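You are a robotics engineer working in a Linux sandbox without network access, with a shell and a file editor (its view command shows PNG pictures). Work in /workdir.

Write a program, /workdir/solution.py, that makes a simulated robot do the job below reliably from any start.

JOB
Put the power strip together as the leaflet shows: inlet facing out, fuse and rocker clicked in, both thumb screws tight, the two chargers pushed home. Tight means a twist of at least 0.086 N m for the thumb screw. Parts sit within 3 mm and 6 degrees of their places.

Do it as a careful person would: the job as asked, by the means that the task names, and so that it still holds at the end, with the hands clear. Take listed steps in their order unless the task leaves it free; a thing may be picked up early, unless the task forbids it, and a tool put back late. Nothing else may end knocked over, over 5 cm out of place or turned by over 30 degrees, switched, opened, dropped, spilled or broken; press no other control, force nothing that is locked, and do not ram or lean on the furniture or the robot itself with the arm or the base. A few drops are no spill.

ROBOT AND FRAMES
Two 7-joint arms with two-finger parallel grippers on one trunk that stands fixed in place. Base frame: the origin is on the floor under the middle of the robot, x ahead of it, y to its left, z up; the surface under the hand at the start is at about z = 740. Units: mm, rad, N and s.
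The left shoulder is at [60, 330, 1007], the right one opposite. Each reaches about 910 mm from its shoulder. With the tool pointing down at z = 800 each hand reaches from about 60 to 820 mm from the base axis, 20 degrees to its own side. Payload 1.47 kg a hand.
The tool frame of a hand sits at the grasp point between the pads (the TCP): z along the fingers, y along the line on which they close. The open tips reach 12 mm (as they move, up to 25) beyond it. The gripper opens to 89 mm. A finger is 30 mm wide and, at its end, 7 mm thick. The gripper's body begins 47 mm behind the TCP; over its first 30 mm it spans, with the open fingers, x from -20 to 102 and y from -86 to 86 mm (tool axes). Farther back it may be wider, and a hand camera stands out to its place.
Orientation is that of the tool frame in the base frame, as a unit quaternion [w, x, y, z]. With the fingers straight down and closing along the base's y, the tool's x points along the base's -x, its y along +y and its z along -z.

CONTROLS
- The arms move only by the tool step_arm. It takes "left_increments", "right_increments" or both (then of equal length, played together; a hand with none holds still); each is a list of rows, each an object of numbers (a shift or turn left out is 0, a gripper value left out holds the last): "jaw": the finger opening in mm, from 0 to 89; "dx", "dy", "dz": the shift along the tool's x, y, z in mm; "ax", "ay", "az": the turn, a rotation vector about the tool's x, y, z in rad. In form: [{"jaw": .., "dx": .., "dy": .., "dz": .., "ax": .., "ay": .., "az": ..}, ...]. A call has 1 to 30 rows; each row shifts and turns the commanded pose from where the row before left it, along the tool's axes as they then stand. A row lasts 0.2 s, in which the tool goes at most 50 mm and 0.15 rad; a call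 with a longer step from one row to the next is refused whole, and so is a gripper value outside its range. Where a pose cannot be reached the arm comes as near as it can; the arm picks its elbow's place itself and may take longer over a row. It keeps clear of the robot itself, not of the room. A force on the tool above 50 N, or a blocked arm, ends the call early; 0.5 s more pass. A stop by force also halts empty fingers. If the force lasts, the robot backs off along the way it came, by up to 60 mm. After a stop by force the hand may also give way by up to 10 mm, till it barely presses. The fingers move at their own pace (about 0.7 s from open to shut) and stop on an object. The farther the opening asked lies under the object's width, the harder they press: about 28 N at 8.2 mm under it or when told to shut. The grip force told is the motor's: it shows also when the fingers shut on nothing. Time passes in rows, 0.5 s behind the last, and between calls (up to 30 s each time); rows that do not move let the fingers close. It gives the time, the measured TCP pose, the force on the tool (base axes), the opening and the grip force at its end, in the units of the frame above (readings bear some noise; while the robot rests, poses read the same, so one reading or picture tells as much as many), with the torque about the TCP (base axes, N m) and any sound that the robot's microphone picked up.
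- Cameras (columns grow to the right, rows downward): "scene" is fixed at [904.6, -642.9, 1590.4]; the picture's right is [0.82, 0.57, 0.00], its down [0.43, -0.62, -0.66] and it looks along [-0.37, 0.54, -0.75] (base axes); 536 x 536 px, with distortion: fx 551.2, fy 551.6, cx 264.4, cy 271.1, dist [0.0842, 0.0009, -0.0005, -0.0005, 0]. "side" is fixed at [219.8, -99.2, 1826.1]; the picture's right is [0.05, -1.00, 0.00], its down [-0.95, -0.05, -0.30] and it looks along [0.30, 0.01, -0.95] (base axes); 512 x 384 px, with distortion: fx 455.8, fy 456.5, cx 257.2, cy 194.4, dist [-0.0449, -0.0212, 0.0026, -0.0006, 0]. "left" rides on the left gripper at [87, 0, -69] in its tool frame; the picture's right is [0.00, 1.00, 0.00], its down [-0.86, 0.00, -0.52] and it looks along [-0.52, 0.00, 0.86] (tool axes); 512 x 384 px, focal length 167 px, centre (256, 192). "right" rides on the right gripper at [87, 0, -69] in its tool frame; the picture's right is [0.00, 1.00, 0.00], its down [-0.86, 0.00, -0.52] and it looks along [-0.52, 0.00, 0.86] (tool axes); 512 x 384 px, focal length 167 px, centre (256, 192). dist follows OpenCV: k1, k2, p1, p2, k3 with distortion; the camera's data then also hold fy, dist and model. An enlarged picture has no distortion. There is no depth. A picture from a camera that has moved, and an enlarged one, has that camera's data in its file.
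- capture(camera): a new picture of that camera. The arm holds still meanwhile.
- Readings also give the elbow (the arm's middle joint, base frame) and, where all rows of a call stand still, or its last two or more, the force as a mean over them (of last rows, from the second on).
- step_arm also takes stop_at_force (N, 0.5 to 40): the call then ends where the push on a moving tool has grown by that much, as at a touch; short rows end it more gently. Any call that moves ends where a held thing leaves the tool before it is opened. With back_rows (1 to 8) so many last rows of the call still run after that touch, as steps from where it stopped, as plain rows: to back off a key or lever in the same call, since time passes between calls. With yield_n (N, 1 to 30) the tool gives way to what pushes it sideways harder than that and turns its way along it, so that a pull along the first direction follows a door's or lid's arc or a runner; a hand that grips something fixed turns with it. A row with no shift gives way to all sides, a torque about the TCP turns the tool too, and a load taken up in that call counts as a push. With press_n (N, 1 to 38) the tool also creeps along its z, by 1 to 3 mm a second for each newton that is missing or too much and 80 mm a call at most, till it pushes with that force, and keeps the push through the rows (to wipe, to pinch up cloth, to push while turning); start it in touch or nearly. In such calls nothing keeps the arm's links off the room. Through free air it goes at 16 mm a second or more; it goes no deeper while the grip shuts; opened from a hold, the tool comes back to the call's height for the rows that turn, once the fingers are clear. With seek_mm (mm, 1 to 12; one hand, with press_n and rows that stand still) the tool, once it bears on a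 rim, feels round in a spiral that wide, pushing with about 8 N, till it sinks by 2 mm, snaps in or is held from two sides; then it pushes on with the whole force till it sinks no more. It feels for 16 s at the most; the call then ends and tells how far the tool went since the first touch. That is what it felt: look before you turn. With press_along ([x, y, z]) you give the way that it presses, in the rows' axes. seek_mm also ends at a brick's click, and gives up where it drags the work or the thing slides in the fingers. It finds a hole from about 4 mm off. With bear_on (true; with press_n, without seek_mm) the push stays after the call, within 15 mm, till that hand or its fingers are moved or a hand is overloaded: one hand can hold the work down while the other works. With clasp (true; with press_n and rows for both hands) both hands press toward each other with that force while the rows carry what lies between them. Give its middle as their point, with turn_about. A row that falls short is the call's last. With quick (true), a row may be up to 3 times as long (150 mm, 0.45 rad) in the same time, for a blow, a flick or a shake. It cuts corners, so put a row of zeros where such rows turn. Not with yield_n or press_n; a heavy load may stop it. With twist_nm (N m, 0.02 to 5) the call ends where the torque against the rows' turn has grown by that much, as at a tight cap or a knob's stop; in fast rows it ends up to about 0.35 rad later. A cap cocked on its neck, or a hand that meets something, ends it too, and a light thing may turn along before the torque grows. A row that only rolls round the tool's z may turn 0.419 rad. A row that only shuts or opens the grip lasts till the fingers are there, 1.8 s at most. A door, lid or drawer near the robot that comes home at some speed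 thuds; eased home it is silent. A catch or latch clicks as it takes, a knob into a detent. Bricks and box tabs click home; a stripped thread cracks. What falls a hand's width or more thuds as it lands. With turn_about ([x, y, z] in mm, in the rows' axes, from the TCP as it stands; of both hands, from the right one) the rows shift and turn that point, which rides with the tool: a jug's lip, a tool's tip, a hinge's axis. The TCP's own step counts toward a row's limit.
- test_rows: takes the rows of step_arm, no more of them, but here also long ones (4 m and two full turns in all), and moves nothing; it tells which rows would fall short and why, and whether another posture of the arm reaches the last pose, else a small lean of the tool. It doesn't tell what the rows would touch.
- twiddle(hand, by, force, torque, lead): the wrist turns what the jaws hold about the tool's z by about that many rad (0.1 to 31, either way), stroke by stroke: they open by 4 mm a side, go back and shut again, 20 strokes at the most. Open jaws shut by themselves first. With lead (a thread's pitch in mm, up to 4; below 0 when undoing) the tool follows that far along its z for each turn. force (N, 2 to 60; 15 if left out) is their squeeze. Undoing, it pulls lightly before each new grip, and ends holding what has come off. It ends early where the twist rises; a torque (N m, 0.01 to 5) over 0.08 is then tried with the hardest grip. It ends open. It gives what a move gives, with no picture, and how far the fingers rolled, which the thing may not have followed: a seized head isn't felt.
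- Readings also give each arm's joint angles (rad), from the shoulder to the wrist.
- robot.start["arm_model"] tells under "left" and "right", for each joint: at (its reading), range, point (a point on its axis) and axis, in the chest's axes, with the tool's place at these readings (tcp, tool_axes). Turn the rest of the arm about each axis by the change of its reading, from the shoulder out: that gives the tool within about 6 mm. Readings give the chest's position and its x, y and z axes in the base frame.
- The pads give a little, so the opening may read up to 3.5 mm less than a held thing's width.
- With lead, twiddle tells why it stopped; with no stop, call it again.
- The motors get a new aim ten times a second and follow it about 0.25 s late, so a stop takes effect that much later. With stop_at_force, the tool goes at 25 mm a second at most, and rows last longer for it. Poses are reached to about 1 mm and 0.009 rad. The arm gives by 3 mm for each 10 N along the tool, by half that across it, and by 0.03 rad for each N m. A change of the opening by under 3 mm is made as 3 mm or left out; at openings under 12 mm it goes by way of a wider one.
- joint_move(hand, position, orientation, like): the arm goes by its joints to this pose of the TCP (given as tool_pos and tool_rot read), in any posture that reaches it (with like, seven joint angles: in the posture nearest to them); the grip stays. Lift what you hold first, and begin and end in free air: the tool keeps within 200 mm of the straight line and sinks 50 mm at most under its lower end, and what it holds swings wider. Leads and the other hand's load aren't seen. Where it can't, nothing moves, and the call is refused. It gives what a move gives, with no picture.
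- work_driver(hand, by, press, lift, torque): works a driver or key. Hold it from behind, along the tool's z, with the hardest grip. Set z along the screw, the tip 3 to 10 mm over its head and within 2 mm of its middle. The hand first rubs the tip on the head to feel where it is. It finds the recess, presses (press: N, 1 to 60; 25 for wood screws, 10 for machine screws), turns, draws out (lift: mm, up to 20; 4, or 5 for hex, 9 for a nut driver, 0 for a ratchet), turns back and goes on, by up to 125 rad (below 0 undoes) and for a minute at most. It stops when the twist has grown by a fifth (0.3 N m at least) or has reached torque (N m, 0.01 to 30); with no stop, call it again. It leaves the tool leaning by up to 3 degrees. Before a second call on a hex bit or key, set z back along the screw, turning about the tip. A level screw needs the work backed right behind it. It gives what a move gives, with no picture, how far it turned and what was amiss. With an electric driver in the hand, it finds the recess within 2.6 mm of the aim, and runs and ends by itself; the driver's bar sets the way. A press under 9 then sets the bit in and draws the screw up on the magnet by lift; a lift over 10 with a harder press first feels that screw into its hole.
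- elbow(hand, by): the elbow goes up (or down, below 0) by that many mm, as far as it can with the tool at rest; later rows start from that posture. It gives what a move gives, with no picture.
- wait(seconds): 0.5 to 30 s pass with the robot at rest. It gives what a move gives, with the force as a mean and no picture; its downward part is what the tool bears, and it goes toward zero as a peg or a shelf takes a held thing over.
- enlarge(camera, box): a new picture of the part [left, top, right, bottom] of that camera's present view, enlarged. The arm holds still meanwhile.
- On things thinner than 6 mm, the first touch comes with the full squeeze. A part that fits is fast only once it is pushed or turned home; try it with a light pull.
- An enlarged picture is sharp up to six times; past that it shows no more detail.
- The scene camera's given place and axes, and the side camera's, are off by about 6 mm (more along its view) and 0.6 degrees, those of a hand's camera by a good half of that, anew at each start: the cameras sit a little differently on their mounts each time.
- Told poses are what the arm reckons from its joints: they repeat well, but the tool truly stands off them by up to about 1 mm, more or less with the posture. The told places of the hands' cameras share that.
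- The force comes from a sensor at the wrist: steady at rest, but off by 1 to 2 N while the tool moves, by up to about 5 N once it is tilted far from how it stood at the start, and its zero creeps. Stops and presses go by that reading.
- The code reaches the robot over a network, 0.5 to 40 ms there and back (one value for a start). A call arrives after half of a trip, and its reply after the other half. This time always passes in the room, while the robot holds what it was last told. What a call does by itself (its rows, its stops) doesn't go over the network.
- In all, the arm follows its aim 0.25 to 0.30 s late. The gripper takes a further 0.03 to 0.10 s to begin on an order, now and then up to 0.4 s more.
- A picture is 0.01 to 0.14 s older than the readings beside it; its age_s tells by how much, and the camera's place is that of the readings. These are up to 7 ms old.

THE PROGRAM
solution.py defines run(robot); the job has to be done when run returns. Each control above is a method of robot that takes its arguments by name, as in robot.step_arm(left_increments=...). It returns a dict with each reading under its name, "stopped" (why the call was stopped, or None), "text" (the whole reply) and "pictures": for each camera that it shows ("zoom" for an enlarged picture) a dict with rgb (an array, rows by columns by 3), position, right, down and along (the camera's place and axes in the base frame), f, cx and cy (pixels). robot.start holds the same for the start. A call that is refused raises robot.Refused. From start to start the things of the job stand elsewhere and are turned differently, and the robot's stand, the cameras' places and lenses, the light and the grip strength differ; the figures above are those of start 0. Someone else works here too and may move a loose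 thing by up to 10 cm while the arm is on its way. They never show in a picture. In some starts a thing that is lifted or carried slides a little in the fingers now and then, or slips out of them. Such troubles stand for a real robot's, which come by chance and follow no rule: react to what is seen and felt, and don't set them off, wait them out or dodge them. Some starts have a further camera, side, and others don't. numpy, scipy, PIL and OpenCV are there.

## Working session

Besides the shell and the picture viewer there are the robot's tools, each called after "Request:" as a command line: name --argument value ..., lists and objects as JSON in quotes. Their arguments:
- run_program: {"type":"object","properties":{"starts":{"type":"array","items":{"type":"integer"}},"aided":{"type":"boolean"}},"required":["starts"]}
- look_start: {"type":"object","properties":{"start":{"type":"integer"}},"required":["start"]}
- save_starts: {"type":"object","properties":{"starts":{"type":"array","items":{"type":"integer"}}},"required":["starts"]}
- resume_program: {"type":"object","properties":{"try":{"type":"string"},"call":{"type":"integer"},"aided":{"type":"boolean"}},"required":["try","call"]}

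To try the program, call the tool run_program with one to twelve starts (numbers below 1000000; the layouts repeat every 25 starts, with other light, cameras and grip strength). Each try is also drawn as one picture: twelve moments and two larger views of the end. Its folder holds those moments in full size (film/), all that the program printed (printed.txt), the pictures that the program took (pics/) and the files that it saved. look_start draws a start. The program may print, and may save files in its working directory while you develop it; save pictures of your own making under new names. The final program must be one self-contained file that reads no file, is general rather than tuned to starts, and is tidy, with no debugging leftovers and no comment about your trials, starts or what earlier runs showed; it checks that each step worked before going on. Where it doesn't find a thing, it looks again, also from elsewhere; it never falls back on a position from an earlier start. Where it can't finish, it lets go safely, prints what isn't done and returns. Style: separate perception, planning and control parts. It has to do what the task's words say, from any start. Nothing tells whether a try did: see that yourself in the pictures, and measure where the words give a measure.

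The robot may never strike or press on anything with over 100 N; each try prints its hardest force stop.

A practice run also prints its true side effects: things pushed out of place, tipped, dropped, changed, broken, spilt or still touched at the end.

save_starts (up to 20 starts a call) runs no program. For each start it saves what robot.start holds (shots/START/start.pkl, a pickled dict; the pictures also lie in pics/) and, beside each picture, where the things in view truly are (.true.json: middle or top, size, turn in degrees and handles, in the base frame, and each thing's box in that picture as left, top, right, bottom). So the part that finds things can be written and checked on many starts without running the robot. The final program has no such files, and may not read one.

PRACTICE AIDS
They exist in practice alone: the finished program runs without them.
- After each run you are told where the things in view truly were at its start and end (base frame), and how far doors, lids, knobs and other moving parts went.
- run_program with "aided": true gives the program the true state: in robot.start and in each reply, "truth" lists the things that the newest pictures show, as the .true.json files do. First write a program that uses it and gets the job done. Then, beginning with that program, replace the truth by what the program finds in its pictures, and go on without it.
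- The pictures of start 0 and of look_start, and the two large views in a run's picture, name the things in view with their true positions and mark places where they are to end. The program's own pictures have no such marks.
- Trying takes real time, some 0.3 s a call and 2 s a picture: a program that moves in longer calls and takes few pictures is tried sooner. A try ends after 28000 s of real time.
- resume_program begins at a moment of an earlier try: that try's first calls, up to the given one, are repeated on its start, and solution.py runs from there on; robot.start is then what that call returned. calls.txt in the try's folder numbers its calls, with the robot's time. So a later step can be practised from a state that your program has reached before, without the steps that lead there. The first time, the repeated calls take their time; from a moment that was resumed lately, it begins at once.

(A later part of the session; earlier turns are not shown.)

Request:
run_program --starts '[1443,1406,1436,1453,1459,1462,1447,1471]' --aided true

```text
start 1443: the program ran to its end; ended at 646 s after 503 calls; force stops 0; side effects: none; picture: runs/026_start1443/film.png
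truly, at the start (base frame, mm): copper earth bar middle [510.0, 115.0, 749.0], turned -172.0 degrees; brass contact rail middle [619.0, 240.0, 758.0], turned -90.0 degrees; brass contact rail middle [736.0, 261.0, 755.0], turned -175.0 degrees; mains inlet middle [783.0, -33.0, 752.0], turned -170.0 degrees; switch block middle [443.0, -232.0, 759.0], turned -173.0 degrees; socket cup middle [784.0, -353.0, 758.0], turned 87.0 degrees; socket cup middle [508.0, -281.0, 758.0], turned 141.0 degrees; socket cup middle [550.0, -470.0, 758.0], turned 86.0 degrees; socket cup middle [457.0, -384.0, 758.0], turned 169.0 degrees; strip cover middle [698.0, -97.0, 756.0], turned -92.0 degrees; cartridge fuse middle [448.0, -151.0, 743.0], turned -95.0 degrees; red rocker middle [519.0, -55.0, 748.0], turned -65.0 degrees; thumb screw middle [442.0, 66.0, 749.0], turned 75.0 degrees; thumb screw middle [694.0, 326.0, 749.0], turned 98.0 degrees; green charger middle [575.0, 368.0, 758.0], turned 9.0 degrees; yellow charger middle [461.0, 199.0, 759.0], turned 137.0 degrees
truly, at the end (base frame, mm): copper earth bar middle [585.0, -119.0, 762.0], turned 90.0 degrees; brass contact rail middle [595.0, -119.0, 763.0], turned -90.0 degrees; brass contact rail middle [576.0, -119.0, 763.0], turned -90.0 degrees; mains inlet middle [783.0, -33.0, 752.0], turned -170.0 degrees; switch block middle [443.0, -232.0, 759.0], turned -173.0 degrees; socket cup middle [784.0, -353.0, 758.0], turned 87.0 degrees; socket cup middle [508.0, -281.0, 758.0], turned 141.0 degrees; socket cup middle [550.0, -470.0, 758.0], turned 86.0 degrees; socket cup middle [457.0, -384.0, 758.0], turned 169.0 degrees; strip cover middle [698.0, -97.0, 756.0], turned -92.0 degrees; cartridge fuse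 middle [448.0, -151.0, 743.0], turned -95.0 degrees; red rocker middle [511.0, -139.0, 748.0], turned -52.0 degrees; thumb screw middle [442.0, 66.0, 749.0], turned 75.0 degrees; thumb screw middle [694.0, 326.0, 749.0], turned 98.0 degrees; green charger middle [575.0, 368.0, 758.0], turned 9.0 degrees; yellow charger middle [461.0, 199.0, 759.0], turned 137.0 degrees

start 1406: the program ran to its end; ended at 446 s after 345 calls; force stops 0; side effects: none; picture: runs/026_start1406/film.png
truly, at the start (base frame, mm): copper earth bar middle [525.0, 240.0, 757.0], turned -90.0 degrees; brass contact rail middle [563.0, 244.0, 758.0], turned -95.0 degrees; brass contact rail middle [699.0, 191.0, 755.0], turned -171.0 degrees; mains inlet middle [469.0, -119.0, 752.0], turned 134.0 degrees; switch block middle [700.0, 137.0, 759.0], turned -4.0 degrees; socket cup middle [493.0, -312.0, 758.0], turned 97.0 degrees; socket cup middle [445.0, -390.0, 758.0], turned -106.0 degrees; socket cup middle [569.0, -352.0, 758.0], turned -68.0 degrees; socket cup middle [697.0, -334.0, 758.0], turned -161.0 degrees; strip cover middle [676.0, -95.0, 756.0], turned -85.0 degrees; cartridge fuse middle [439.0, 16.0, 743.0], turned -66.0 degrees; red rocker middle [372.0, -190.0, 748.0], turned 75.0 degrees; thumb screw middle [638.0, -101.0, 749.0], turned -174.0 degrees; thumb screw middle [415.0, 254.0, 749.0], turned -23.0 degrees; green charger middle [622.0, 121.0, 758.0], turned -84.0 degrees; yellow charger middle [454.0, 79.0, 758.0], turned -146.0 degrees
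truly, at the end (base frame, mm): copper earth bar middle [535.0, -118.0, 762.0], turned 90.0 degrees; brass contact rail middle [545.0, -118.0, 763.0], turned 90.0 degrees; brass contact rail middle [526.0, -118.0, 763.0], turned 90.0 degrees; mains inlet middle [469.0, -119.0, 752.0], turned 134.0 degrees; switch block middle [700.0, 137.0, 759.0], turned -4.0 degrees; socket cup middle [493.0, -312.0, 758.0], turned 97.0 degrees; socket cup middle [445.0, -390.0, 758.0], turned -106.0 degrees; socket cup middle [569.0, -352.0, 758.0], turned -68.0 degrees; socket cup middle [697.0, -334.0, 758.0], turned -161.0 degrees; strip cover middle [676.0, -95.0, 756.0], turned -85.0 degrees; cartridge fuse middle [439.0, 16.0, 743.0], turned -66.0 degrees; red rocker middle [372.0, -190.0, 748.0], turned 75.0 degrees; thumb screw middle [638.0, -101.0, 749.0], turned -174.0 degrees; thumb screw middle [415.0, 254.0, 749.0], turned -23.0 degrees; green charger middle [622.0, 121.0, 758.0], turned -84.0 degrees; yellow charger middle [454.0, 79.0, 758.0], turned -146.0 degrees

start 1436: the program ran to its end; ended at 577 s after 450 calls; force stops 0; side effects: none; picture: runs/026_start1436/film.png
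truly, at the start (base frame, mm): copper earth bar middle [605.0, 274.0, 757.0], turned 78.0 degrees; brass contact rail middle [745.0, 226.0, 750.0], turned 91.0 degrees; brass contact rail middle [663.0, 190.0, 758.0], turned -90.0 degrees; mains inlet middle [462.0, 62.0, 752.0], turned -173.0 degrees; switch block middle [430.0, -308.0, 759.0], turned -48.0 degrees; socket cup middle [469.0, -217.0, 758.0], turned 111.0 degrees; socket cup middle [711.0, -389.0, 758.0], turned 55.0 degrees; socket cup middle [521.0, -418.0, 758.0], turned 28.0 degrees; socket cup middle [447.0, -476.0, 758.0], turned -157.0 degrees; strip cover middle [683.0, -145.0, 756.0], turned -96.0 degrees; cartridge fuse middle [461.0, -71.0, 743.0], turned -97.0 degrees; red rocker middle [503.0, -4.0, 748.0], turned -144.0 degrees; thumb screw middle [552.0, 331.0, 749.0], turned 160.0 degrees; thumb screw middle [567.0, 62.0, 752.0], turned -162.0 degrees; green charger middle [438.0, 182.0, 758.0], turned 107.0 degrees; yellow charger middle [431.0, 120.0, 758.0], turned 177.0 degrees
truly, at the end (base frame, mm): copper earth bar middle [585.0, -170.0, 762.0], turned -90.0 degrees; brass contact rail middle [594.0, -169.0, 763.0], turned -90.0 degrees; brass contact rail middle [575.0, -170.0, 763.0], turned 90.0 degrees; mains inlet middle [462.0, 62.0, 752.0], turned -173.0 degrees; switch block middle [430.0, -308.0, 759.0], turned -48.0 degrees; socket cup middle [469.0, -217.0, 758.0], turned 111.0 degrees; socket cup middle [711.0, -389.0, 758.0], turned 55.0 degrees; socket cup middle [521.0, -418.0, 758.0], turned 28.0 degrees; socket cup middle [447.0, -476.0, 758.0], turned -157.0 degrees; strip cover middle [683.0, -145.0, 756.0], turned -96.0 degrees; cartridge fuse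 middle [461.0, -71.0, 743.0], turned -97.0 degrees; red rocker middle [503.0, -4.0, 748.0], turned -144.0 degrees; thumb screw middle [552.0, 331.0, 749.0], turned 160.0 degrees; thumb screw middle [567.0, 62.0, 752.0], turned -162.0 degrees; green charger middle [438.0, 182.0, 758.0], turned 107.0 degrees; yellow charger middle [431.0, 120.0, 758.0], turned 177.0 degrees

start 1453: the program ran to its end; ended at 666 s after 464 calls; force stops 0; side effects: none; picture: runs/026_start1453/film.png
truly, at the start (base frame, mm): copper earth bar middle [272.0, 53.0, 749.0], turned 86.0 degrees; brass contact rail middle [448.0, 229.0, 758.0], turned -92.0 degrees; brass contact rail middle [554.0, 137.0, 750.0], turned -115.0 degrees; mains inlet middle [311.0, -246.0, 752.0], turned -17.0 degrees; switch block middle [331.0, 50.0, 759.0], turned 26.0 degrees; socket cup middle [510.0, -372.0, 758.0], turned -47.0 degrees; socket cup middle [461.0, -297.0, 758.0], turned -99.0 degrees; socket cup middle [299.0, -386.0, 758.0], turned 50.0 degrees; socket cup middle [623.0, -357.0, 758.0], turned 38.0 degrees; strip cover middle [548.0, -140.0, 756.0], turned -85.0 degrees; cartridge fuse middle [350.0, -171.0, 743.0], turned -69.0 degrees; red rocker middle [283.0, -127.0, 748.0], turned 44.0 degrees; thumb screw middle [393.0, 360.0, 749.0], turned -56.0 degrees; thumb screw middle [277.0, 246.0, 749.0], turned -17.0 degrees; green charger middle [300.0, 349.0, 758.0], turned -134.0 degrees; yellow charger middle [675.0, 314.0, 758.0], turned 89.0 degrees
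truly, at the end (base frame, mm): copper earth bar middle [436.0, -120.0, 762.0], turned -90.0 degrees; brass contact rail middle [444.0, -119.0, 763.0], turned -90.0 degrees; brass contact rail middle [441.0, -121.0, 762.0], turned 90.0 degrees; mains inlet middle [311.0, -246.0, 752.0], turned -17.0 degrees; switch block middle [331.0, 50.0, 759.0], turned 26.0 degrees; socket cup middle [510.0, -372.0, 758.0], turned -47.0 degrees; socket cup middle [461.0, -297.0, 758.0], turned -99.0 degrees; socket cup middle [299.0, -386.0, 758.0], turned 50.0 degrees; socket cup middle [623.0, -357.0, 758.0], turned 38.0 degrees; strip cover middle [548.0, -140.0, 756.0], turned -85.0 degrees; cartridge fuse middle [350.0, -171.0, 743.0], turned -69.0 degrees; red rocker middle [283.0, -127.0, 748.0], turned 44.0 degrees; thumb screw middle [393.0, 360.0, 749.0], turned -56.0 degrees; thumb screw middle [277.0, 246.0, 749.0], turned -17.0 degrees; green charger middle [300.0, 349.0, 758.0], turned -134.0 degrees; yellow charger middle [675.0, 314.0, 758.0], turned 89.0 degrees

start 1459: the program ran to its end; ended at 358 s after 305 calls; force stops 0; side effects: none; picture: runs/026_start1459/film.png
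truly, at the start (base frame, mm): copper earth bar middle [675.0, 290.0, 757.0], turned -90.0 degrees; brass contact rail middle [771.0, 437.0, 750.0], turned 164.0 degrees; brass contact rail middle [812.0, 344.0, 756.0], turned 18.0 degrees; mains inlet middle [534.0, 288.0, 752.0], turned 95.0 degrees; switch block middle [602.0, 45.0, 759.0], turned -79.0 degrees; socket cup middle [521.0, -289.0, 758.0], turned 99.0 degrees; socket cup middle [672.0, -276.0, 758.0], turned 120.0 degrees; socket cup middle [525.0, -81.0, 758.0], turned -146.0 degrees; socket cup middle [682.0, -380.0, 758.0], turned -112.0 degrees; strip cover middle [810.0, -28.0, 756.0], turned -87.0 degrees; cartridge fuse middle [581.0, 6.0, 743.0], turned -115.0 degrees; red rocker middle [573.0, 150.0, 748.0], turned 157.0 degrees; thumb screw middle [763.0, 232.0, 757.0], turned -56.0 degrees; thumb screw middle [822.0, 165.0, 749.0], turned 74.0 degrees; green charger middle [514.0, 107.0, 758.0], turned -112.0 degrees; yellow charger middle [559.0, 213.0, 758.0], turned -100.0 degrees
truly, at the end (base frame, mm): copper earth bar middle [685.0, -69.0, 762.0], turned -90.0 degrees; brass contact rail middle [694.0, -70.0, 763.0], turned 90.0 degrees; brass contact rail middle [675.0, -70.0, 763.0], turned 90.0 degrees; mains inlet middle [534.0, 288.0, 752.0], turned 95.0 degrees; switch block middle [602.0, 45.0, 759.0], turned -79.0 degrees; socket cup middle [521.0, -289.0, 758.0], turned 99.0 degrees; socket cup middle [672.0, -276.0, 758.0], turned 120.0 degrees; socket cup middle [525.0, -81.0, 758.0], turned -146.0 degrees; socket cup middle [682.0, -380.0, 758.0], turned -112.0 degrees; strip cover middle [810.0, -28.0, 756.0], turned -87.0 degrees; cartridge fuse middle [581.0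, 6.0, 743.0], turned -115.0 degrees; red rocker middle [573.0, 150.0, 748.0], turned 157.0 degrees; thumb screw middle [763.0, 232.0, 757.0], turned -56.0 degrees; thumb screw middle [822.0, 165.0, 749.0], turned 74.0 degrees; green charger middle [514.0, 107.0, 758.0], turned -112.0 degrees; yellow charger middle [559.0, 213.0, 758.0], turned -100.0 degrees

start 1462: the program ran to its end; ended at 558 s after 505 calls; force stops 0; side effects: none; picture: runs/026_start1462/film.png
truly, at the start (base frame, mm): copper earth bar middle [609.0, 280.0, 755.0], turned 91.0 degrees; brass contact rail middle [652.0, 192.0, 758.0], turned 85.0 degrees; brass contact rail middle [745.0, 232.0, 750.0], turned -65.0 degrees; mains inlet middle [486.0, 62.0, 752.0], turned 142.0 degrees; switch block middle [527.0, -38.0, 759.0], turned -30.0 degrees; socket cup middle [585.0, -465.0, 758.0], turned 138.0 degrees; socket cup middle [737.0, -485.0, 758.0], turned -89.0 degrees; socket cup middle [551.0, -249.0, 758.0], turned -12.0 degrees; socket cup middle [549.0, -333.0, 758.0], turned -14.0 degrees; strip cover middle [774.0, -268.0, 756.0], turned -74.0 degrees; cartridge fuse middle [476.0, -220.0, 743.0], turned -97.0 degrees; red rocker middle [571.0, -399.0, 748.0], turned -176.0 degrees; thumb screw middle [748.0, -9.0, 749.0], turned 143.0 degrees; thumb screw middle [572.0, -152.0, 749.0], turned -43.0 degrees; green charger middle [800.0, -53.0, 758.0], turned -149.0 degrees; yellow charger middle [483.0, -121.0, 758.0], turned -83.0 degrees
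truly, at the end (base frame, mm): copper earth bar middle [635.0, -219.0, 762.0], turned 90.0 degrees; brass contact rail middle [645.0, -219.0, 763.0], turned 90.0 degrees; brass contact rail middle [626.0, -219.0, 763.0], turned -90.0 degrees; mains inlet middle [486.0, 62.0, 752.0], turned 142.0 degrees; switch block middle [527.0, -38.0, 759.0], turned -30.0 degrees; socket cup middle [585.0, -465.0, 758.0], turned 138.0 degrees; socket cup middle [737.0, -485.0, 758.0], turned -89.0 degrees; socket cup middle [551.0, -249.0, 758.0], turned -12.0 degrees; socket cup middle [549.0, -333.0, 758.0], turned -14.0 degrees; strip cover middle [774.0, -268.0, 756.0], turned -74.0 degrees; cartridge fuse middle [476.0, -220.0, 743.0], turned -97.0 degrees; red rocker middle [571.0, -399.0, 748.0], turned -176.0 degrees; thumb screw middle [748.0, -9.0, 749.0], turned 143.0 degrees; thumb screw middle [572.0, -152.0, 749.0], turned -43.0 degrees; green charger middle [800.0, -53.0, 758.0], turned -149.0 degrees; yellow charger middle [483.0, -121.0, 758.0], turned -83.0 degrees

start 1447: the program ran to its end; ended at 386 s after 357 calls; force stops 0; side effects: none; picture: runs/026_start1447/film.png
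truly, at the start (base frame, mm): copper earth bar middle [508.0, 330.0, 755.0], turned 94.0 degrees; brass contact rail middle [596.0, 188.0, 758.0], turned -92.0 degrees; brass contact rail middle [785.0, 223.0, 750.0], turned -146.0 degrees; mains inlet middle [387.0, 15.0, 752.0], turned 51.0 degrees; switch block middle [387.0, -283.0, 759.0], turned -151.0 degrees; socket cup middle [447.0, -505.0, 758.0], turned -148.0 degrees; socket cup middle [548.0, -405.0, 758.0], turned 4.0 degrees; socket cup middle [532.0, -549.0, 758.0], turned -162.0 degrees; socket cup middle [406.0, -353.0, 758.0], turned 48.0 degrees; strip cover middle [669.0, -130.0, 756.0], turned -91.0 degrees; cartridge fuse middle [437.0, -242.0, 743.0], turned -82.0 degrees; red rocker middle [436.0, 58.0, 748.0], turned 109.0 degrees; thumb screw middle [342.0, 41.0, 749.0], turned 106.0 degrees; thumb screw middle [605.0, -163.0, 749.0], turned 18.0 degrees; green charger middle [398.0, 190.0, 758.0], turned 78.0 degrees; yellow charger middle [401.0, -67.0, 758.0], turned -5.0 degrees
truly, at the end (base frame, mm): copper earth bar middle [523.0, -178.0, 765.0], turned -89.0 degrees; brass contact rail middle [596.0, 188.0, 758.0], turned -92.0 degrees; brass contact rail middle [785.0, 223.0, 750.0], turned -146.0 degrees; mains inlet middle [387.0, 15.0, 752.0], turned 51.0 degrees; switch block middle [387.0, -283.0, 759.0], turned -151.0 degrees; socket cup middle [447.0, -505.0, 758.0], turned -148.0 degrees; socket cup middle [548.0, -405.0, 758.0], turned 4.0 degrees; socket cup middle [532.0, -549.0, 758.0], turned -162.0 degrees; socket cup middle [406.0, -353.0, 758.0], turned 48.0 degrees; strip cover middle [669.0, -130.0, 756.0], turned -91.0 degrees; cartridge fuse middle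 [437.0, -242.0, 743.0], turned -82.0 degrees; red rocker middle [436.0, 58.0, 748.0], turned 109.0 degrees; thumb screw middle [342.0, 41.0, 749.0], turned 106.0 degrees; thumb screw middle [605.0, -163.0, 749.0], turned 18.0 degrees; green charger middle [398.0, 190.0, 758.0], turned 78.0 degrees; yellow charger middle [401.0, -67.0, 758.0], turned -5.0 degrees

start 1471: the program ran to its end; ended at 471 s after 361 calls; force stops 0; side effects: none; picture: runs/026_start1471/film.png
truly, at the start (base frame, mm): copper earth bar middle [625.0, 290.0, 757.0], turned -90.0 degrees; brass contact rail middle [692.0, 298.0, 758.0], turned -86.0 degrees; brass contact rail middle [654.0, 175.0, 750.0], turned 179.0 degrees; mains inlet middle [807.0, 54.0, 752.0], turned -178.0 degrees; switch block middle [491.0, 49.0, 759.0], turned 105.0 degrees; socket cup middle [585.0, -288.0, 758.0], turned -68.0 degrees; socket cup middle [545.0, -164.0, 758.0], turned 95.0 degrees; socket cup middle [694.0, -293.0, 758.0], turned -10.0 degrees; socket cup middle [537.0, -375.0, 758.0], turned -127.0 degrees; strip cover middle [733.0, -76.0, 756.0], turned -84.0 degrees; cartridge fuse middle [501.0, -82.0, 743.0], turned -111.0 degrees; red rocker middle [563.0, -75.0, 748.0], turned 65.0 degrees; thumb screw middle [500.0, 151.0, 749.0], turned -49.0 degrees; thumb screw middle [579.0, 432.0, 749.0], turned -171.0 degrees; green charger middle [826.0, 232.0, 758.0], turned -113.0 degrees; yellow charger middle [503.0, 404.0, 758.0], turned 53.0 degrees
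truly, at the end (base frame, mm): copper earth bar middle [635.0, -69.0, 762.0], turned 90.0 degrees; brass contact rail middle [645.0, -69.0, 763.0], turned 90.0 degrees; brass contact rail middle [626.0, -69.0, 763.0], turned 90.0 degrees; mains inlet middle [807.0, 54.0, 752.0], turned -178.0 degrees; switch block middle [491.0, 49.0, 759.0], turned 105.0 degrees; socket cup middle [585.0, -288.0, 758.0], turned -68.0 degrees; socket cup middle [542.0, -164.0, 758.0], turned 99.0 degrees; socket cup middle [694.0, -293.0, 758.0], turned -10.0 degrees; socket cup middle [537.0, -375.0, 758.0], turned -127.0 degrees; strip cover middle [733.0, -76.0, 756.0], turned -84.0 degrees; cartridge fuse middle [501.0, -82.0, 743.0], turned -111.0 degrees; red rocker middle [544.0, -75.0, 748.0], turned 73.0 degrees; thumb screw middle [500.0, 151.0, 749.0], turned -49.0 degrees; thumb screw middle [579.0, 432.0, 749.0], turned -171.0 degrees; green charger middle [826.0, 232.0, 758.0], turned -113.0 degrees; yellow charger middle [503.0, 404.0, 758.0], turned 53.0 degrees
```

```bash
cd /workdir && ls && cat dev/sm.sh && cat exp/letgo.py && wc -l src/* && dev/sm.sh 026 | cut -c1-220 | head -150
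```

```text
d1
d2
dev
exp
mk.py
mont.py
old
pics
runs
shots
solution.py
src
start0
summ.py
summ.txt
v
#!/bin/bash
# short summary of the logs of a run number
for d in /workdir/runs/$1*; do echo "## $(basename $d) $(grep '== state end' $d/log.txt)"; grep -n "^>>\|Error" $d/log.txt | cut -c1-${2:-130}; done
# practice only: lets go of parts over the base, to exercise the recovery
WHICH, LAST, CHANCE = (0, 1, 2), 2, 0.6
import zlib
class Done(Exception): pass
_ins = Handler.insert; _seen = set()
def _ins2(s, seat, twin):
    i = [a is seat for a in SEATS].index(True)
    if i in WHICH and i not in _seen and (_seen.add(i) or RNG.random() < CHANCE):
        a = s.arm; d = RNG.uniform(-1, 1, 3) * (20, 25, 10 * DEG)
        with suppress(Trouble): a.move(swung(shifted(a.aim, (d[0], d[1], 0)), d[2] * Z, a.aim[:3, 3]))
        log('LETGO', i, d); a.set_jaw(a.opening + 14); a.set_jaw(0)
        raise Trouble('let go on purpose')
    return _ins(s, seat, twin)
Handler.insert = _ins2
_os = Assembler.open_seats
Assembler.open_seats = lambda s: [a for a in _os(s) if any(a is b for b in SEATS[:LAST + 1])]
def main(robot):
    global RNG
    RNG = np.random.default_rng(zlib.crc32(robot.start['pictures']['left']['rgb'].tobytes())); _run(robot)
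   112 src/00_head.py
   157 src/10_shape.py
   146 src/20_parts.py
    22 src/25_seats.py
   375 src/30_vision.py
   316 src/40_scene.py
   105 src/45_gauge.py
   160 src/50_reach.py
   231 src/60_plan.py
   122 src/70_arm.py
   300 src/80_work.py
   201 src/90_job.py
  2247 total
## 026_start1406 == state end call 345 cpu 163
172:>> rail: let go on purpose
256:>> rail: the part slipped from the fingers
369:>> The power strip is assembled.
## 026_start1436 == state end call 449 cpu 195
121:>> earth bar: the part slipped from the fingers
197:>> earth bar: let go on purpose
316:>> rail: let go on purpose
358:>> rail: the part slipped from the fingers
485:>> The power strip is assembled.
## 026_start1443 == state end call 502 cpu 256
149:>> earth bar: let go on purpose
181:>> earth bar: no grip on the earth bar was found
340:>> rail: let go on purpose
474:>> rail: let go on purpose
539:>> The power strip is assembled.
## 026_start1447 == state end call 357 cpu 200
111:>> earth bar: let go on purpose
144:>> earth bar: no grip on the earth bar was found
169:>> earth bar: no grip on the earth bar was found
194:>> earth bar: no grip on the earth bar was found
220:>> earth bar: no grip on the earth bar was found
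245:>> earth bar: no grip on the earth bar was found
270:>> earth bar: no grip on the earth bar was found
295:>> earth bar: no grip on the earth bar was found
320:>> earth bar: no grip on the earth bar was found
345:>> earth bar: no grip on the earth bar was found
346:>> Giving up: no grip on the earth bar was found
349:>> Not done: earth bar, rail, rail
## 026_start1453 == state end call 464 cpu 356
157:>> rail: let go on purpose
238:>> rail: let go on purpose
270:>> rail: no grip on the rail was found
295:>> rail: no grip on the rail was found
319:>> rail: no grip on the rail was found
344:>> rail: no grip on the rail was found
370:>> rail: no grip on the rail was found
394:>> rail: no grip on the rail was found
442:>> rail: no grip on the fuse was found
462:>> rail: no grip on the rail was found
482:>> rail: no grip on the rail was found
483:>> Giving up: no grip on the rail was found
486:>> Not done: rail
## 026_start1459 == state end call 304 cpu 134
131:>> earth bar: let go on purpose
160:>> earth bar: no grip on the earth bar was found
315:>> The power strip is assembled.
## 026_start1462 == state end call 505 cpu 233
140:>> earth bar: let go on purpose
175:>> earth bar: no grip on the earth bar was found
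206:>> earth bar: no grip on the earth bar was found
236:>> earth bar: no grip on the earth bar was found
266:>> earth bar: no grip on the earth bar was found
296:>> earth bar: no grip on the earth bar was found
421:>> rail: let go on purpose
535:>> The power strip is assembled.
## 026_start1471 == state end call 360 cpu 166
145:>> rail: let go on purpose
212:>> rail: the part slipped from the fingers
265:>> rail: let go on purpose
389:>> The power strip is assembled.
```

```bash
cd /workdir && cat mk.py && cat src/00_head.py src/20_parts.py src/25_seats.py
```

```text
#!/usr/bin/env python3
# mk.py final | mk.py dev [exp.py] [state.pkl]
import sys,glob,base64,zlib
s=''.join(open(f).read().rstrip('\n')+'\n\n\n' for f in sorted(glob.glob('/workdir/src/*.py'))).rstrip('\n')+'\n'
if sys.argv[1]=='dev':
    s+=open('/workdir/dev/hook.py').read()
    for a in sys.argv[2:]:
        s+=open(a).read() if a.endswith('.py') else f'\nSTATE={base64.b64encode(zlib.compress(open(a,"rb").read()))!r}\n'
open('/workdir/solution.py','w').write(s);compile(s,'solution.py','exec')
"""Assembles the power strip in the order of its leaflet.

Models      the shapes of the parts, the fixtures and the hand, and where each part belongs
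Perception  finds things by colour in the hand cameras' pictures and fits the models to their edges
Planning    chooses hand, grip and posture, with stops on the table where one grip won't do
Control     guarded moves, and picking, seating, pressing and screwing, each with its checks

Lengths are in mm and angles in rad. A pose is a 4 x 4 matrix, in the base frame unless told otherwise.
"""
import itertools
import re
from contextlib import suppress
from dataclasses import dataclass, replace
from functools import cached_property, lru_cache

import cv2
import numpy as np
from scipy.sparse.csgraph import dijkstra
from scipy.spatial.transform import Rotation

HANDS = ("left", "right")
X, Y, Z = np.eye(3)
DEG = np.pi / 180


# ======================================================================================================================
# Geometry
# ======================================================================================================================

def turn(vector):
    """The rotation matrix of a rotation vector."""
    return cv2.Rodrigues(np.asarray(vector, float))[0]


def turn_vector(matrix):
    return Rotation.from_matrix(matrix).as_rotvec()


def frame(rotation=None, origin=(0, 0, 0)):
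    pose = np.eye(4)
    if rotation is not None:
        pose[:3, :3] = rotation
    pose[:3, 3] = origin
    return pose


def inverse(pose):
    return frame(pose[:3, :3].T, -pose[:3, :3].T @ pose[:3, 3])


def carry(pose, points):
    """Points given in a pose's own axes, as seen from outside."""
    return np.asarray(points) @ pose[:3, :3].T + pose[:3, 3]


def shifted(pose, by):
    return frame(pose[:3, :3], pose[:3, 3] + by)


def swung(pose, vector, pivot):
    """The pose turned by a rotation vector about a point."""
    rotation = turn(vector)
    return frame(rotation, pivot - rotation @ pivot) @ pose


def nudged(pose, step):
    """The pose shifted by step[:3] and turned about its origin by step[3:]."""
    return frame(turn(step[3:]) @ pose[:3, :3], pose[:3, 3] + step[:3])


def offset(pose, origin):
    """The step that nudges origin into pose."""
    return np.r_[pose[:3, 3] - origin[:3, 3], turn_vector(pose[:3, :3] @ origin[:3, :3].T)]


def length(vectors):
    return np.linalg.norm(vectors, axis=-1)


def unit(vectors):
    return vectors / np.maximum(length(vectors), 1e-9)[..., None]


def dot(a, b):
    return (a * b).sum(-1)


def heading(vector):
    return np.arctan2(vector[1], vector[0])


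def spread(low, high, spacing):
    """The middles of equal pieces, no longer than spacing, of a range."""
    count = max(1, int(np.ceil((high - low) / spacing)))
    return low + (np.arange(count) + 0.5) * (high - low) / count


def within(values, low, high):
    return (values > low) & (values < high)


def some_of(count, most):
    """Indices of a fair sample."""
    return np.random.default_rng(0).permutation(count)[:most]


def aligning(a, b):
    """The least rotation vector that takes the direction a to the direction b."""
    axis = np.cross(a, b)
    return unit(axis if length(axis) > 1e-9 else np.cross(a, X + 1e-6 * Y)) * np.arctan2(length(axis), dot(a, b))


@dataclass(eq=False)
class Kind:
    """A kind of thing. A part's z points up as it is fitted, and its x runs along the strip, away from the inlet."""
    name: str
    shape: Shape
    colour: str                 # the one it is spotted by
    rests: tuple = (Z,)         # which of its directions may point up when it lies free, the likeliest first
    symmetry: int = 1           # how many turns about its z leave it as it was
    pinches: tuple = ()
    reversible: bool = False    # whether it is the same upside down
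    self_righting: tuple = ()   # directions that may point up when it is let go, for it then falls upright

    @property
    def long(self):
        return self.shape.radius > 80

    @cached_property
    def twins(self):
        turns = [turn(Z * 2 * np.pi * k / self.symmetry) for k in range(self.symmetry)]
        return np.array([frame(t) for t in turns + [t @ turn(np.pi * X) for t in turns if self.reversible]])


def pinches(x, y, z, axes, drawback=0.1):
    """Boxes whose opposite faces the pads may take, each with the axis across them and a cost; the last axis is worst."""
    return tuple((box(x, y, z, ""), "xyz".index(axis), drawback * (axis == axes[-1])) for axis in axes)


def charger(colour):
    solids = [box(12.8, 18, (2, 32), colour, bevel=3.8), rod(0, 0, 17.9, (-15.2, 2), colour, bevel=1.0),
              *mirrored(Y, rod(0, 9.5, 2, (-32, -15.2), "steel", bevel=0.8))]
    return Kind(colour + " charger", Shape(solids), colour, (unit(X - 0.176 * Z), Y, -Z), 2,
                pinches(9, 18, (5, 29), "y") + pinches(12.8, 14, (5, 29), "x") + pinches(1.5, 9.5, 32, "z", 1.5))


TABLE = 740
FLOOR = 6
SOCKETS = (-30, 16, 62, 108)
POSTS = (-126, 145)
ROUND = 24
MAKESHIFT = 6       # the drawback of a pinch that only serves to fetch a part nearer

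BASE = Kind("base", Shape([
    box(178, 47, (-7, 0), "wood"), *mirrored(X, box((160, 172), 20, (0, 8), "wood")),
    *mirrored(X, *mirrored(Y, box((100, 150), (29.2, 41), (0, 8), "wood"))),
    box(160, 29, (0, FLOOR), "white"), box((-160, -157), 22.55, (FLOOR, 12), "white"),
    box((153.7, 160), 22.55, (FLOOR, 12), "white"), box((153.7, 156.3), 22.55, (12, 16.2), "white"),
    box((-132.05, -130.5), 15.7, (FLOOR, 12.4), "white"),
    box(around(-76, 13.7), 17.7, (FLOOR, 13.1), "white"), box(around(-76, 11.5), 15.5, (FLOOR, 13.1), "", hollow=True),
    box((-56.65, -54.45), 15.3, (FLOOR, 11.2), "white"), box((132.45, 134.65), 15.3, (FLOOR, 11.2), "white"),
    *(solid for x in POSTS for solid in (rod(x, 0, 4.2, (FLOOR, 30.3), "white"), rod(x, 0, 4.2, (30.3, 42), "yellow"),
                                         rod(x, 0, 2.2, (31, 42), "", hollow=True))),
    *mirrored(Y, box(160, (22.55, 29), (FLOOR, 12), "white"), box(156.3, (22.55, 25.4), (12, 16.2), "white"),
              box((-156.3, -153.7), (16.2, 22.55), (12, 16.2), "white"),
              box((-157, -132.05), (13.5, 15.7), (FLOOR, 12.4), "white"),
              box((-54.45, 132.45), (3.6, 5.5), (FLOOR, 11.2), "white"),
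              box((-54.45, 132.45), (13.45, 15.3), (FLOOR, 11.2), "white"),
              *(box(around(x, 1.5), (15.3, 22.55), (FLOOR, 13.1), "white") for x in range(-53, 132, 46)),
              box(around(-104, 5.9), around(12, 2.85), (FLOOR, 21.4), "yellow"),
              box(around(-104, 3.9), around(12, 2.85), (16.8, 21.4), "", hollow=True),
              box(around(-104, 4), (16.6, 18.5), (FLOOR, 20.1), "white"))], 2.5), "white")
RACK = Kind("rack", Shape([
    box(100, 104, (0, 8), "wood"), box((-100, -44), 104, (8, 22.5), "wood"),
    *mirrored(Y, *(box(around(x + side, 2.25), around(76, 7.9), (8, 12.2), "wood")
                   for x in (-10, 34, 80) for side in (-6.65, 6.65)))], 2.5), "wood")
CRADLE = Kind("cradle", Shape([box(14, 11, (0, 9.7), "wood"), *mirrored(X, box((3.9, 14), 11, (9.7, 12), "wood"))]),
              "wood", symmetry=2)
LEAFLET = Kind("leaflet", Shape([box((0, 20), 220, (0, 330), "white")], 7), "white")
LEAFLET_LEAN = 20 * DEG

BAR = Kind("earth bar", Shape([box(93, 3, (-9.5, -6.5), "copper"), box(6.75, 1.3, (-6.5, 9.5), "copper")], 1,
                              most_samples=30), "copper",
           (Z, unit(Y - 0.105 * Z)), 2, pinches(6.75, 1.3, (-6.5, 9.5), "xy", 1.5), self_righting=(unit(Z + 0.58 * Y),))
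RAIL = Kind("rail", Shape([box(93, 3.45, (-10, -7), "yellow"),
                           *mirrored(X, *(box((x + 2.7 * side, x + 4.25 * side), 3.45, (-7, 10), "yellow")
                                          for x in (23, 69) for side in (1, -1)))]), "yellow",
            (Z, Y), 2, pinches(around(23, 4.25), 3.45, (-7, 10), "xy", 1.5))
FUSE = Kind("fuse", Shape([rod(0, 0, 2.85, 10, "white"), *mirrored(Z, rod(0, 0, 3.15, (10, 16), "steel"))], 1), "white",
            (X,), ROUND, pinches(0.5, 3.15, 16, "y", 3) + pinches(2.5, 2.5, 16, "z"), reversible=True)
SWITCH = Kind("switch block", Shape([box(10.85, 14.85, (-19, 13.2), "blue"), box(2.93, 4.9, (13.2, 19), "white")]), "blue",
              (Z, X, Y), 2, pinches(11, 15, (-19, 13.2), "xy"))
INLET = Kind("inlet", Shape([box(11.86, 12.87, 12.5, "black")],
                            printed_outline=[(x, y, 12.52) for x, y in (
                                (-8.3, 0), (1, 7.6), (1, 2.85), (8.3, 2.85), (8.3, -2.85), (1, -2.85), (1, -7.6))]),
             "black", (Z, -Z, X, -X, Y, -Y), 1, pinches(12, 13, 12.5, "xy"))
CUP = Kind("socket cup", Shape([box(20.82, 21.82, (2, 18), "grey"), rod(0, 0, 19, (5.8, 18), "", hollow=True),
                                *mirrored(Y, rod(0, 9.5, 2.83, (2, 5.8), "", hollow=True),
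                                          box(20.82, (19, 21.82), (-18, 2), "grey"))]), "grey",
           (Z, X, Y, -Z), 2, pinches(21, 22, 18, "y") + pinches(21, 22, (2, 18), "x"))
COVER = Kind("cover", Shape([box(160, 29, 16.5, "white"), box(157, 26, (-16.5, 14), "", hollow=True),
                             box(around(-76, 9.6), 13.8, (14, 16.5), "", hollow=True),
                             *(rod(x, 0, 2.5, (14, 16.5), "", hollow=True) for x in POSTS),
                             *(rod(x, 0, 19.2, (14, 16.5), "", hollow=True) for x in SOCKETS)], 2.5), "white",
             (Z, Y, -Y, -Z), 1, pinches(16, 29, 16.5, "y") + pinches(around(-7, 5), 4, (14, 16.5), "x", MAKESHIFT))
ROCKER = Kind("rocker", Shape([box(8.84, 12.84, (-8, -1.7), "red"), box(8.62, 12.62, (-1.7, 7.65), "red")]), "red",
              (Z, X, Y, -Z), 2, pinches(9, 13, 8, "xy"))
SCREW = Kind("thumb screw", Shape([rod(0, 0, 8.89, (0.96, 11.04), "black"), rod(0, 0, 7.92, (0, 12), "black"),
                                   rod(0, 0, 1.9, (-12.2, 0), "steel", bevel=0.9)], 1), "black",
             (X, -Z), ROUND, pinches(1.5, 9, (1, 11), "y") + pinches(1.5, 1.5, 12, "z"))
GREEN_CHARGER, YELLOW_CHARGER = charger("green"), charger("yellow")

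WIDEST = 89
FINGER_AXES = frame(np.array([X, Z, -Y]).T)
CAMERA_IN_TOOL = frame(turn(-31.13 * DEG * Y) @ turn(90 * DEG * Z), (87, 0, -69))


def fingertip(opening):
    """How far the tips reach past the TCP: the fingers swing on links."""
    return np.sqrt(55 ** 2 - (opening / 2 - 9.035) ** 2) - 30.04


def plate(half, end, radius, z):
    """A layer of a finger, with its two rounded corners."""
    return [box(half, (end - 39, end - radius), z, "black"), box(half - radius, (end - radius, end), z, "black"),
            *mirrored(X, rod(half - radius, end - radius, radius, z, "black"))]


def finger_shape(opening):
    """Both fingers as the camera sees them, in FINGER_AXES."""
    tip, face = fingertip(opening), opening / 2
    return Shape(mirrored(Z, *plate(14.62, tip - 1.49, 2.8, (face, face + 2)),
                          *plate(15.86, tip, 4.16, (face + 2, face + 6.93)),
                          *plate(7.8, tip - 8.35, 5.6, (face + 6.93, face + 13.9))))


@lru_cache(maxsize=None)
def hand_shape(shut, opened, with_camera=True):
    """The room that a hand takes while it goes between two openings, in FINGER_AXES."""
    tip, back, inner, outer = fingertip(shut), fingertip(opened), shut / 2, opened / 2
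    camera = [box((70, 103), (-102, -60), 17, "black"), box((38, 70), (-128, -90), 8, "black")] if with_camera else []
    return Shape([*mirrored(Z, *plate(15.9, tip, 4.2, (inner, outer + 7)),
                            box(8, (back - 40, tip - 8), (inner, outer + 14), "black"),
                            box(14, (back - 53, tip - 38), (inner, outer + 24), "black"),
                            box(14, (back - 95, tip - 53), (6, outer + 42), "black")),
                  box(24, (-80, -46), 54, "white"), box(38, (-200, -80), 54, "white"),
                  box((-57, -30), (-122, -79), 17, "black"), *camera])


def hand_outline(shut, opened):
    """The points of a hand that stand out, in the tool's axes."""
    tip, back, side = fingertip(shut), fingertip(opened), opened / 2
    return np.vstack([list(itertools.product(xs, (y, -y), (z,))) for xs, y, z in (
        ((-12.5, 12.5), side + 7, tip), ((-15.9, 15.9), side + 7, tip - 2.3), ((-14, 14), side + 24, tip - 38),
        ((-14, 14), side + 42, back - 53), ((-24, 24), 54, -46), ((-38, 38), 54, -80), ((-38, 38), 54, -200),
        ((-57,), 17, -79), ((-57,), 17, -122), ((70, 103), 17, -60), ((103,), 17, -102))])


@dataclass(eq=False)
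class Seat:
    """Where a part belongs, in the base's axes."""
    kind: Kind
    pose: np.ndarray
    standoff: float = 0.0       # how far over that it is let go
    finish: str = ""            # what then brings it home
    way_in: tuple = ()          # offsets that it passes on its way down, to keep clear of what stands close


COVER_SEAT = Seat(COVER, frame(None, (0, 0, 28.5)), way_in=((-2.5, 0, 24), (-2.5, 0, 9), (0, 0, 7)))
SEATS = (Seat(BAR, frame(None, (39, 0, FLOOR + 9.5))),
         *(Seat(RAIL, frame(None, (39, y, FLOOR + 10))) for y in (9.5, -9.5)),
         Seat(FUSE, frame(turn(90 * DEG * X), (-104, 0, 18.5)), 4.5, "clip"),
         Seat(SWITCH, frame(None, (-76, 0, FLOOR + 19))),
         Seat(INLET, frame(None, (-144.5, 0, FLOOR + 12.5))),
         *(Seat(CUP, frame(None, (x, 0, FLOOR + 18))) for x in SOCKETS),
         COVER_SEAT,
         Seat(ROCKER, frame(None, (-76, 0, 46)), 2, "press"),
         *(Seat(SCREW, frame(None, (x, 0, 45)), 5, "screw") for x in POSTS),
         Seat(GREEN_CHARGER, frame(None, (SOCKETS[0], 0, 44.5)), 12, "plug"),
         Seat(YELLOW_CHARGER, frame(None, (SOCKETS[2], 0, 44.5)), 12, "plug"))
```

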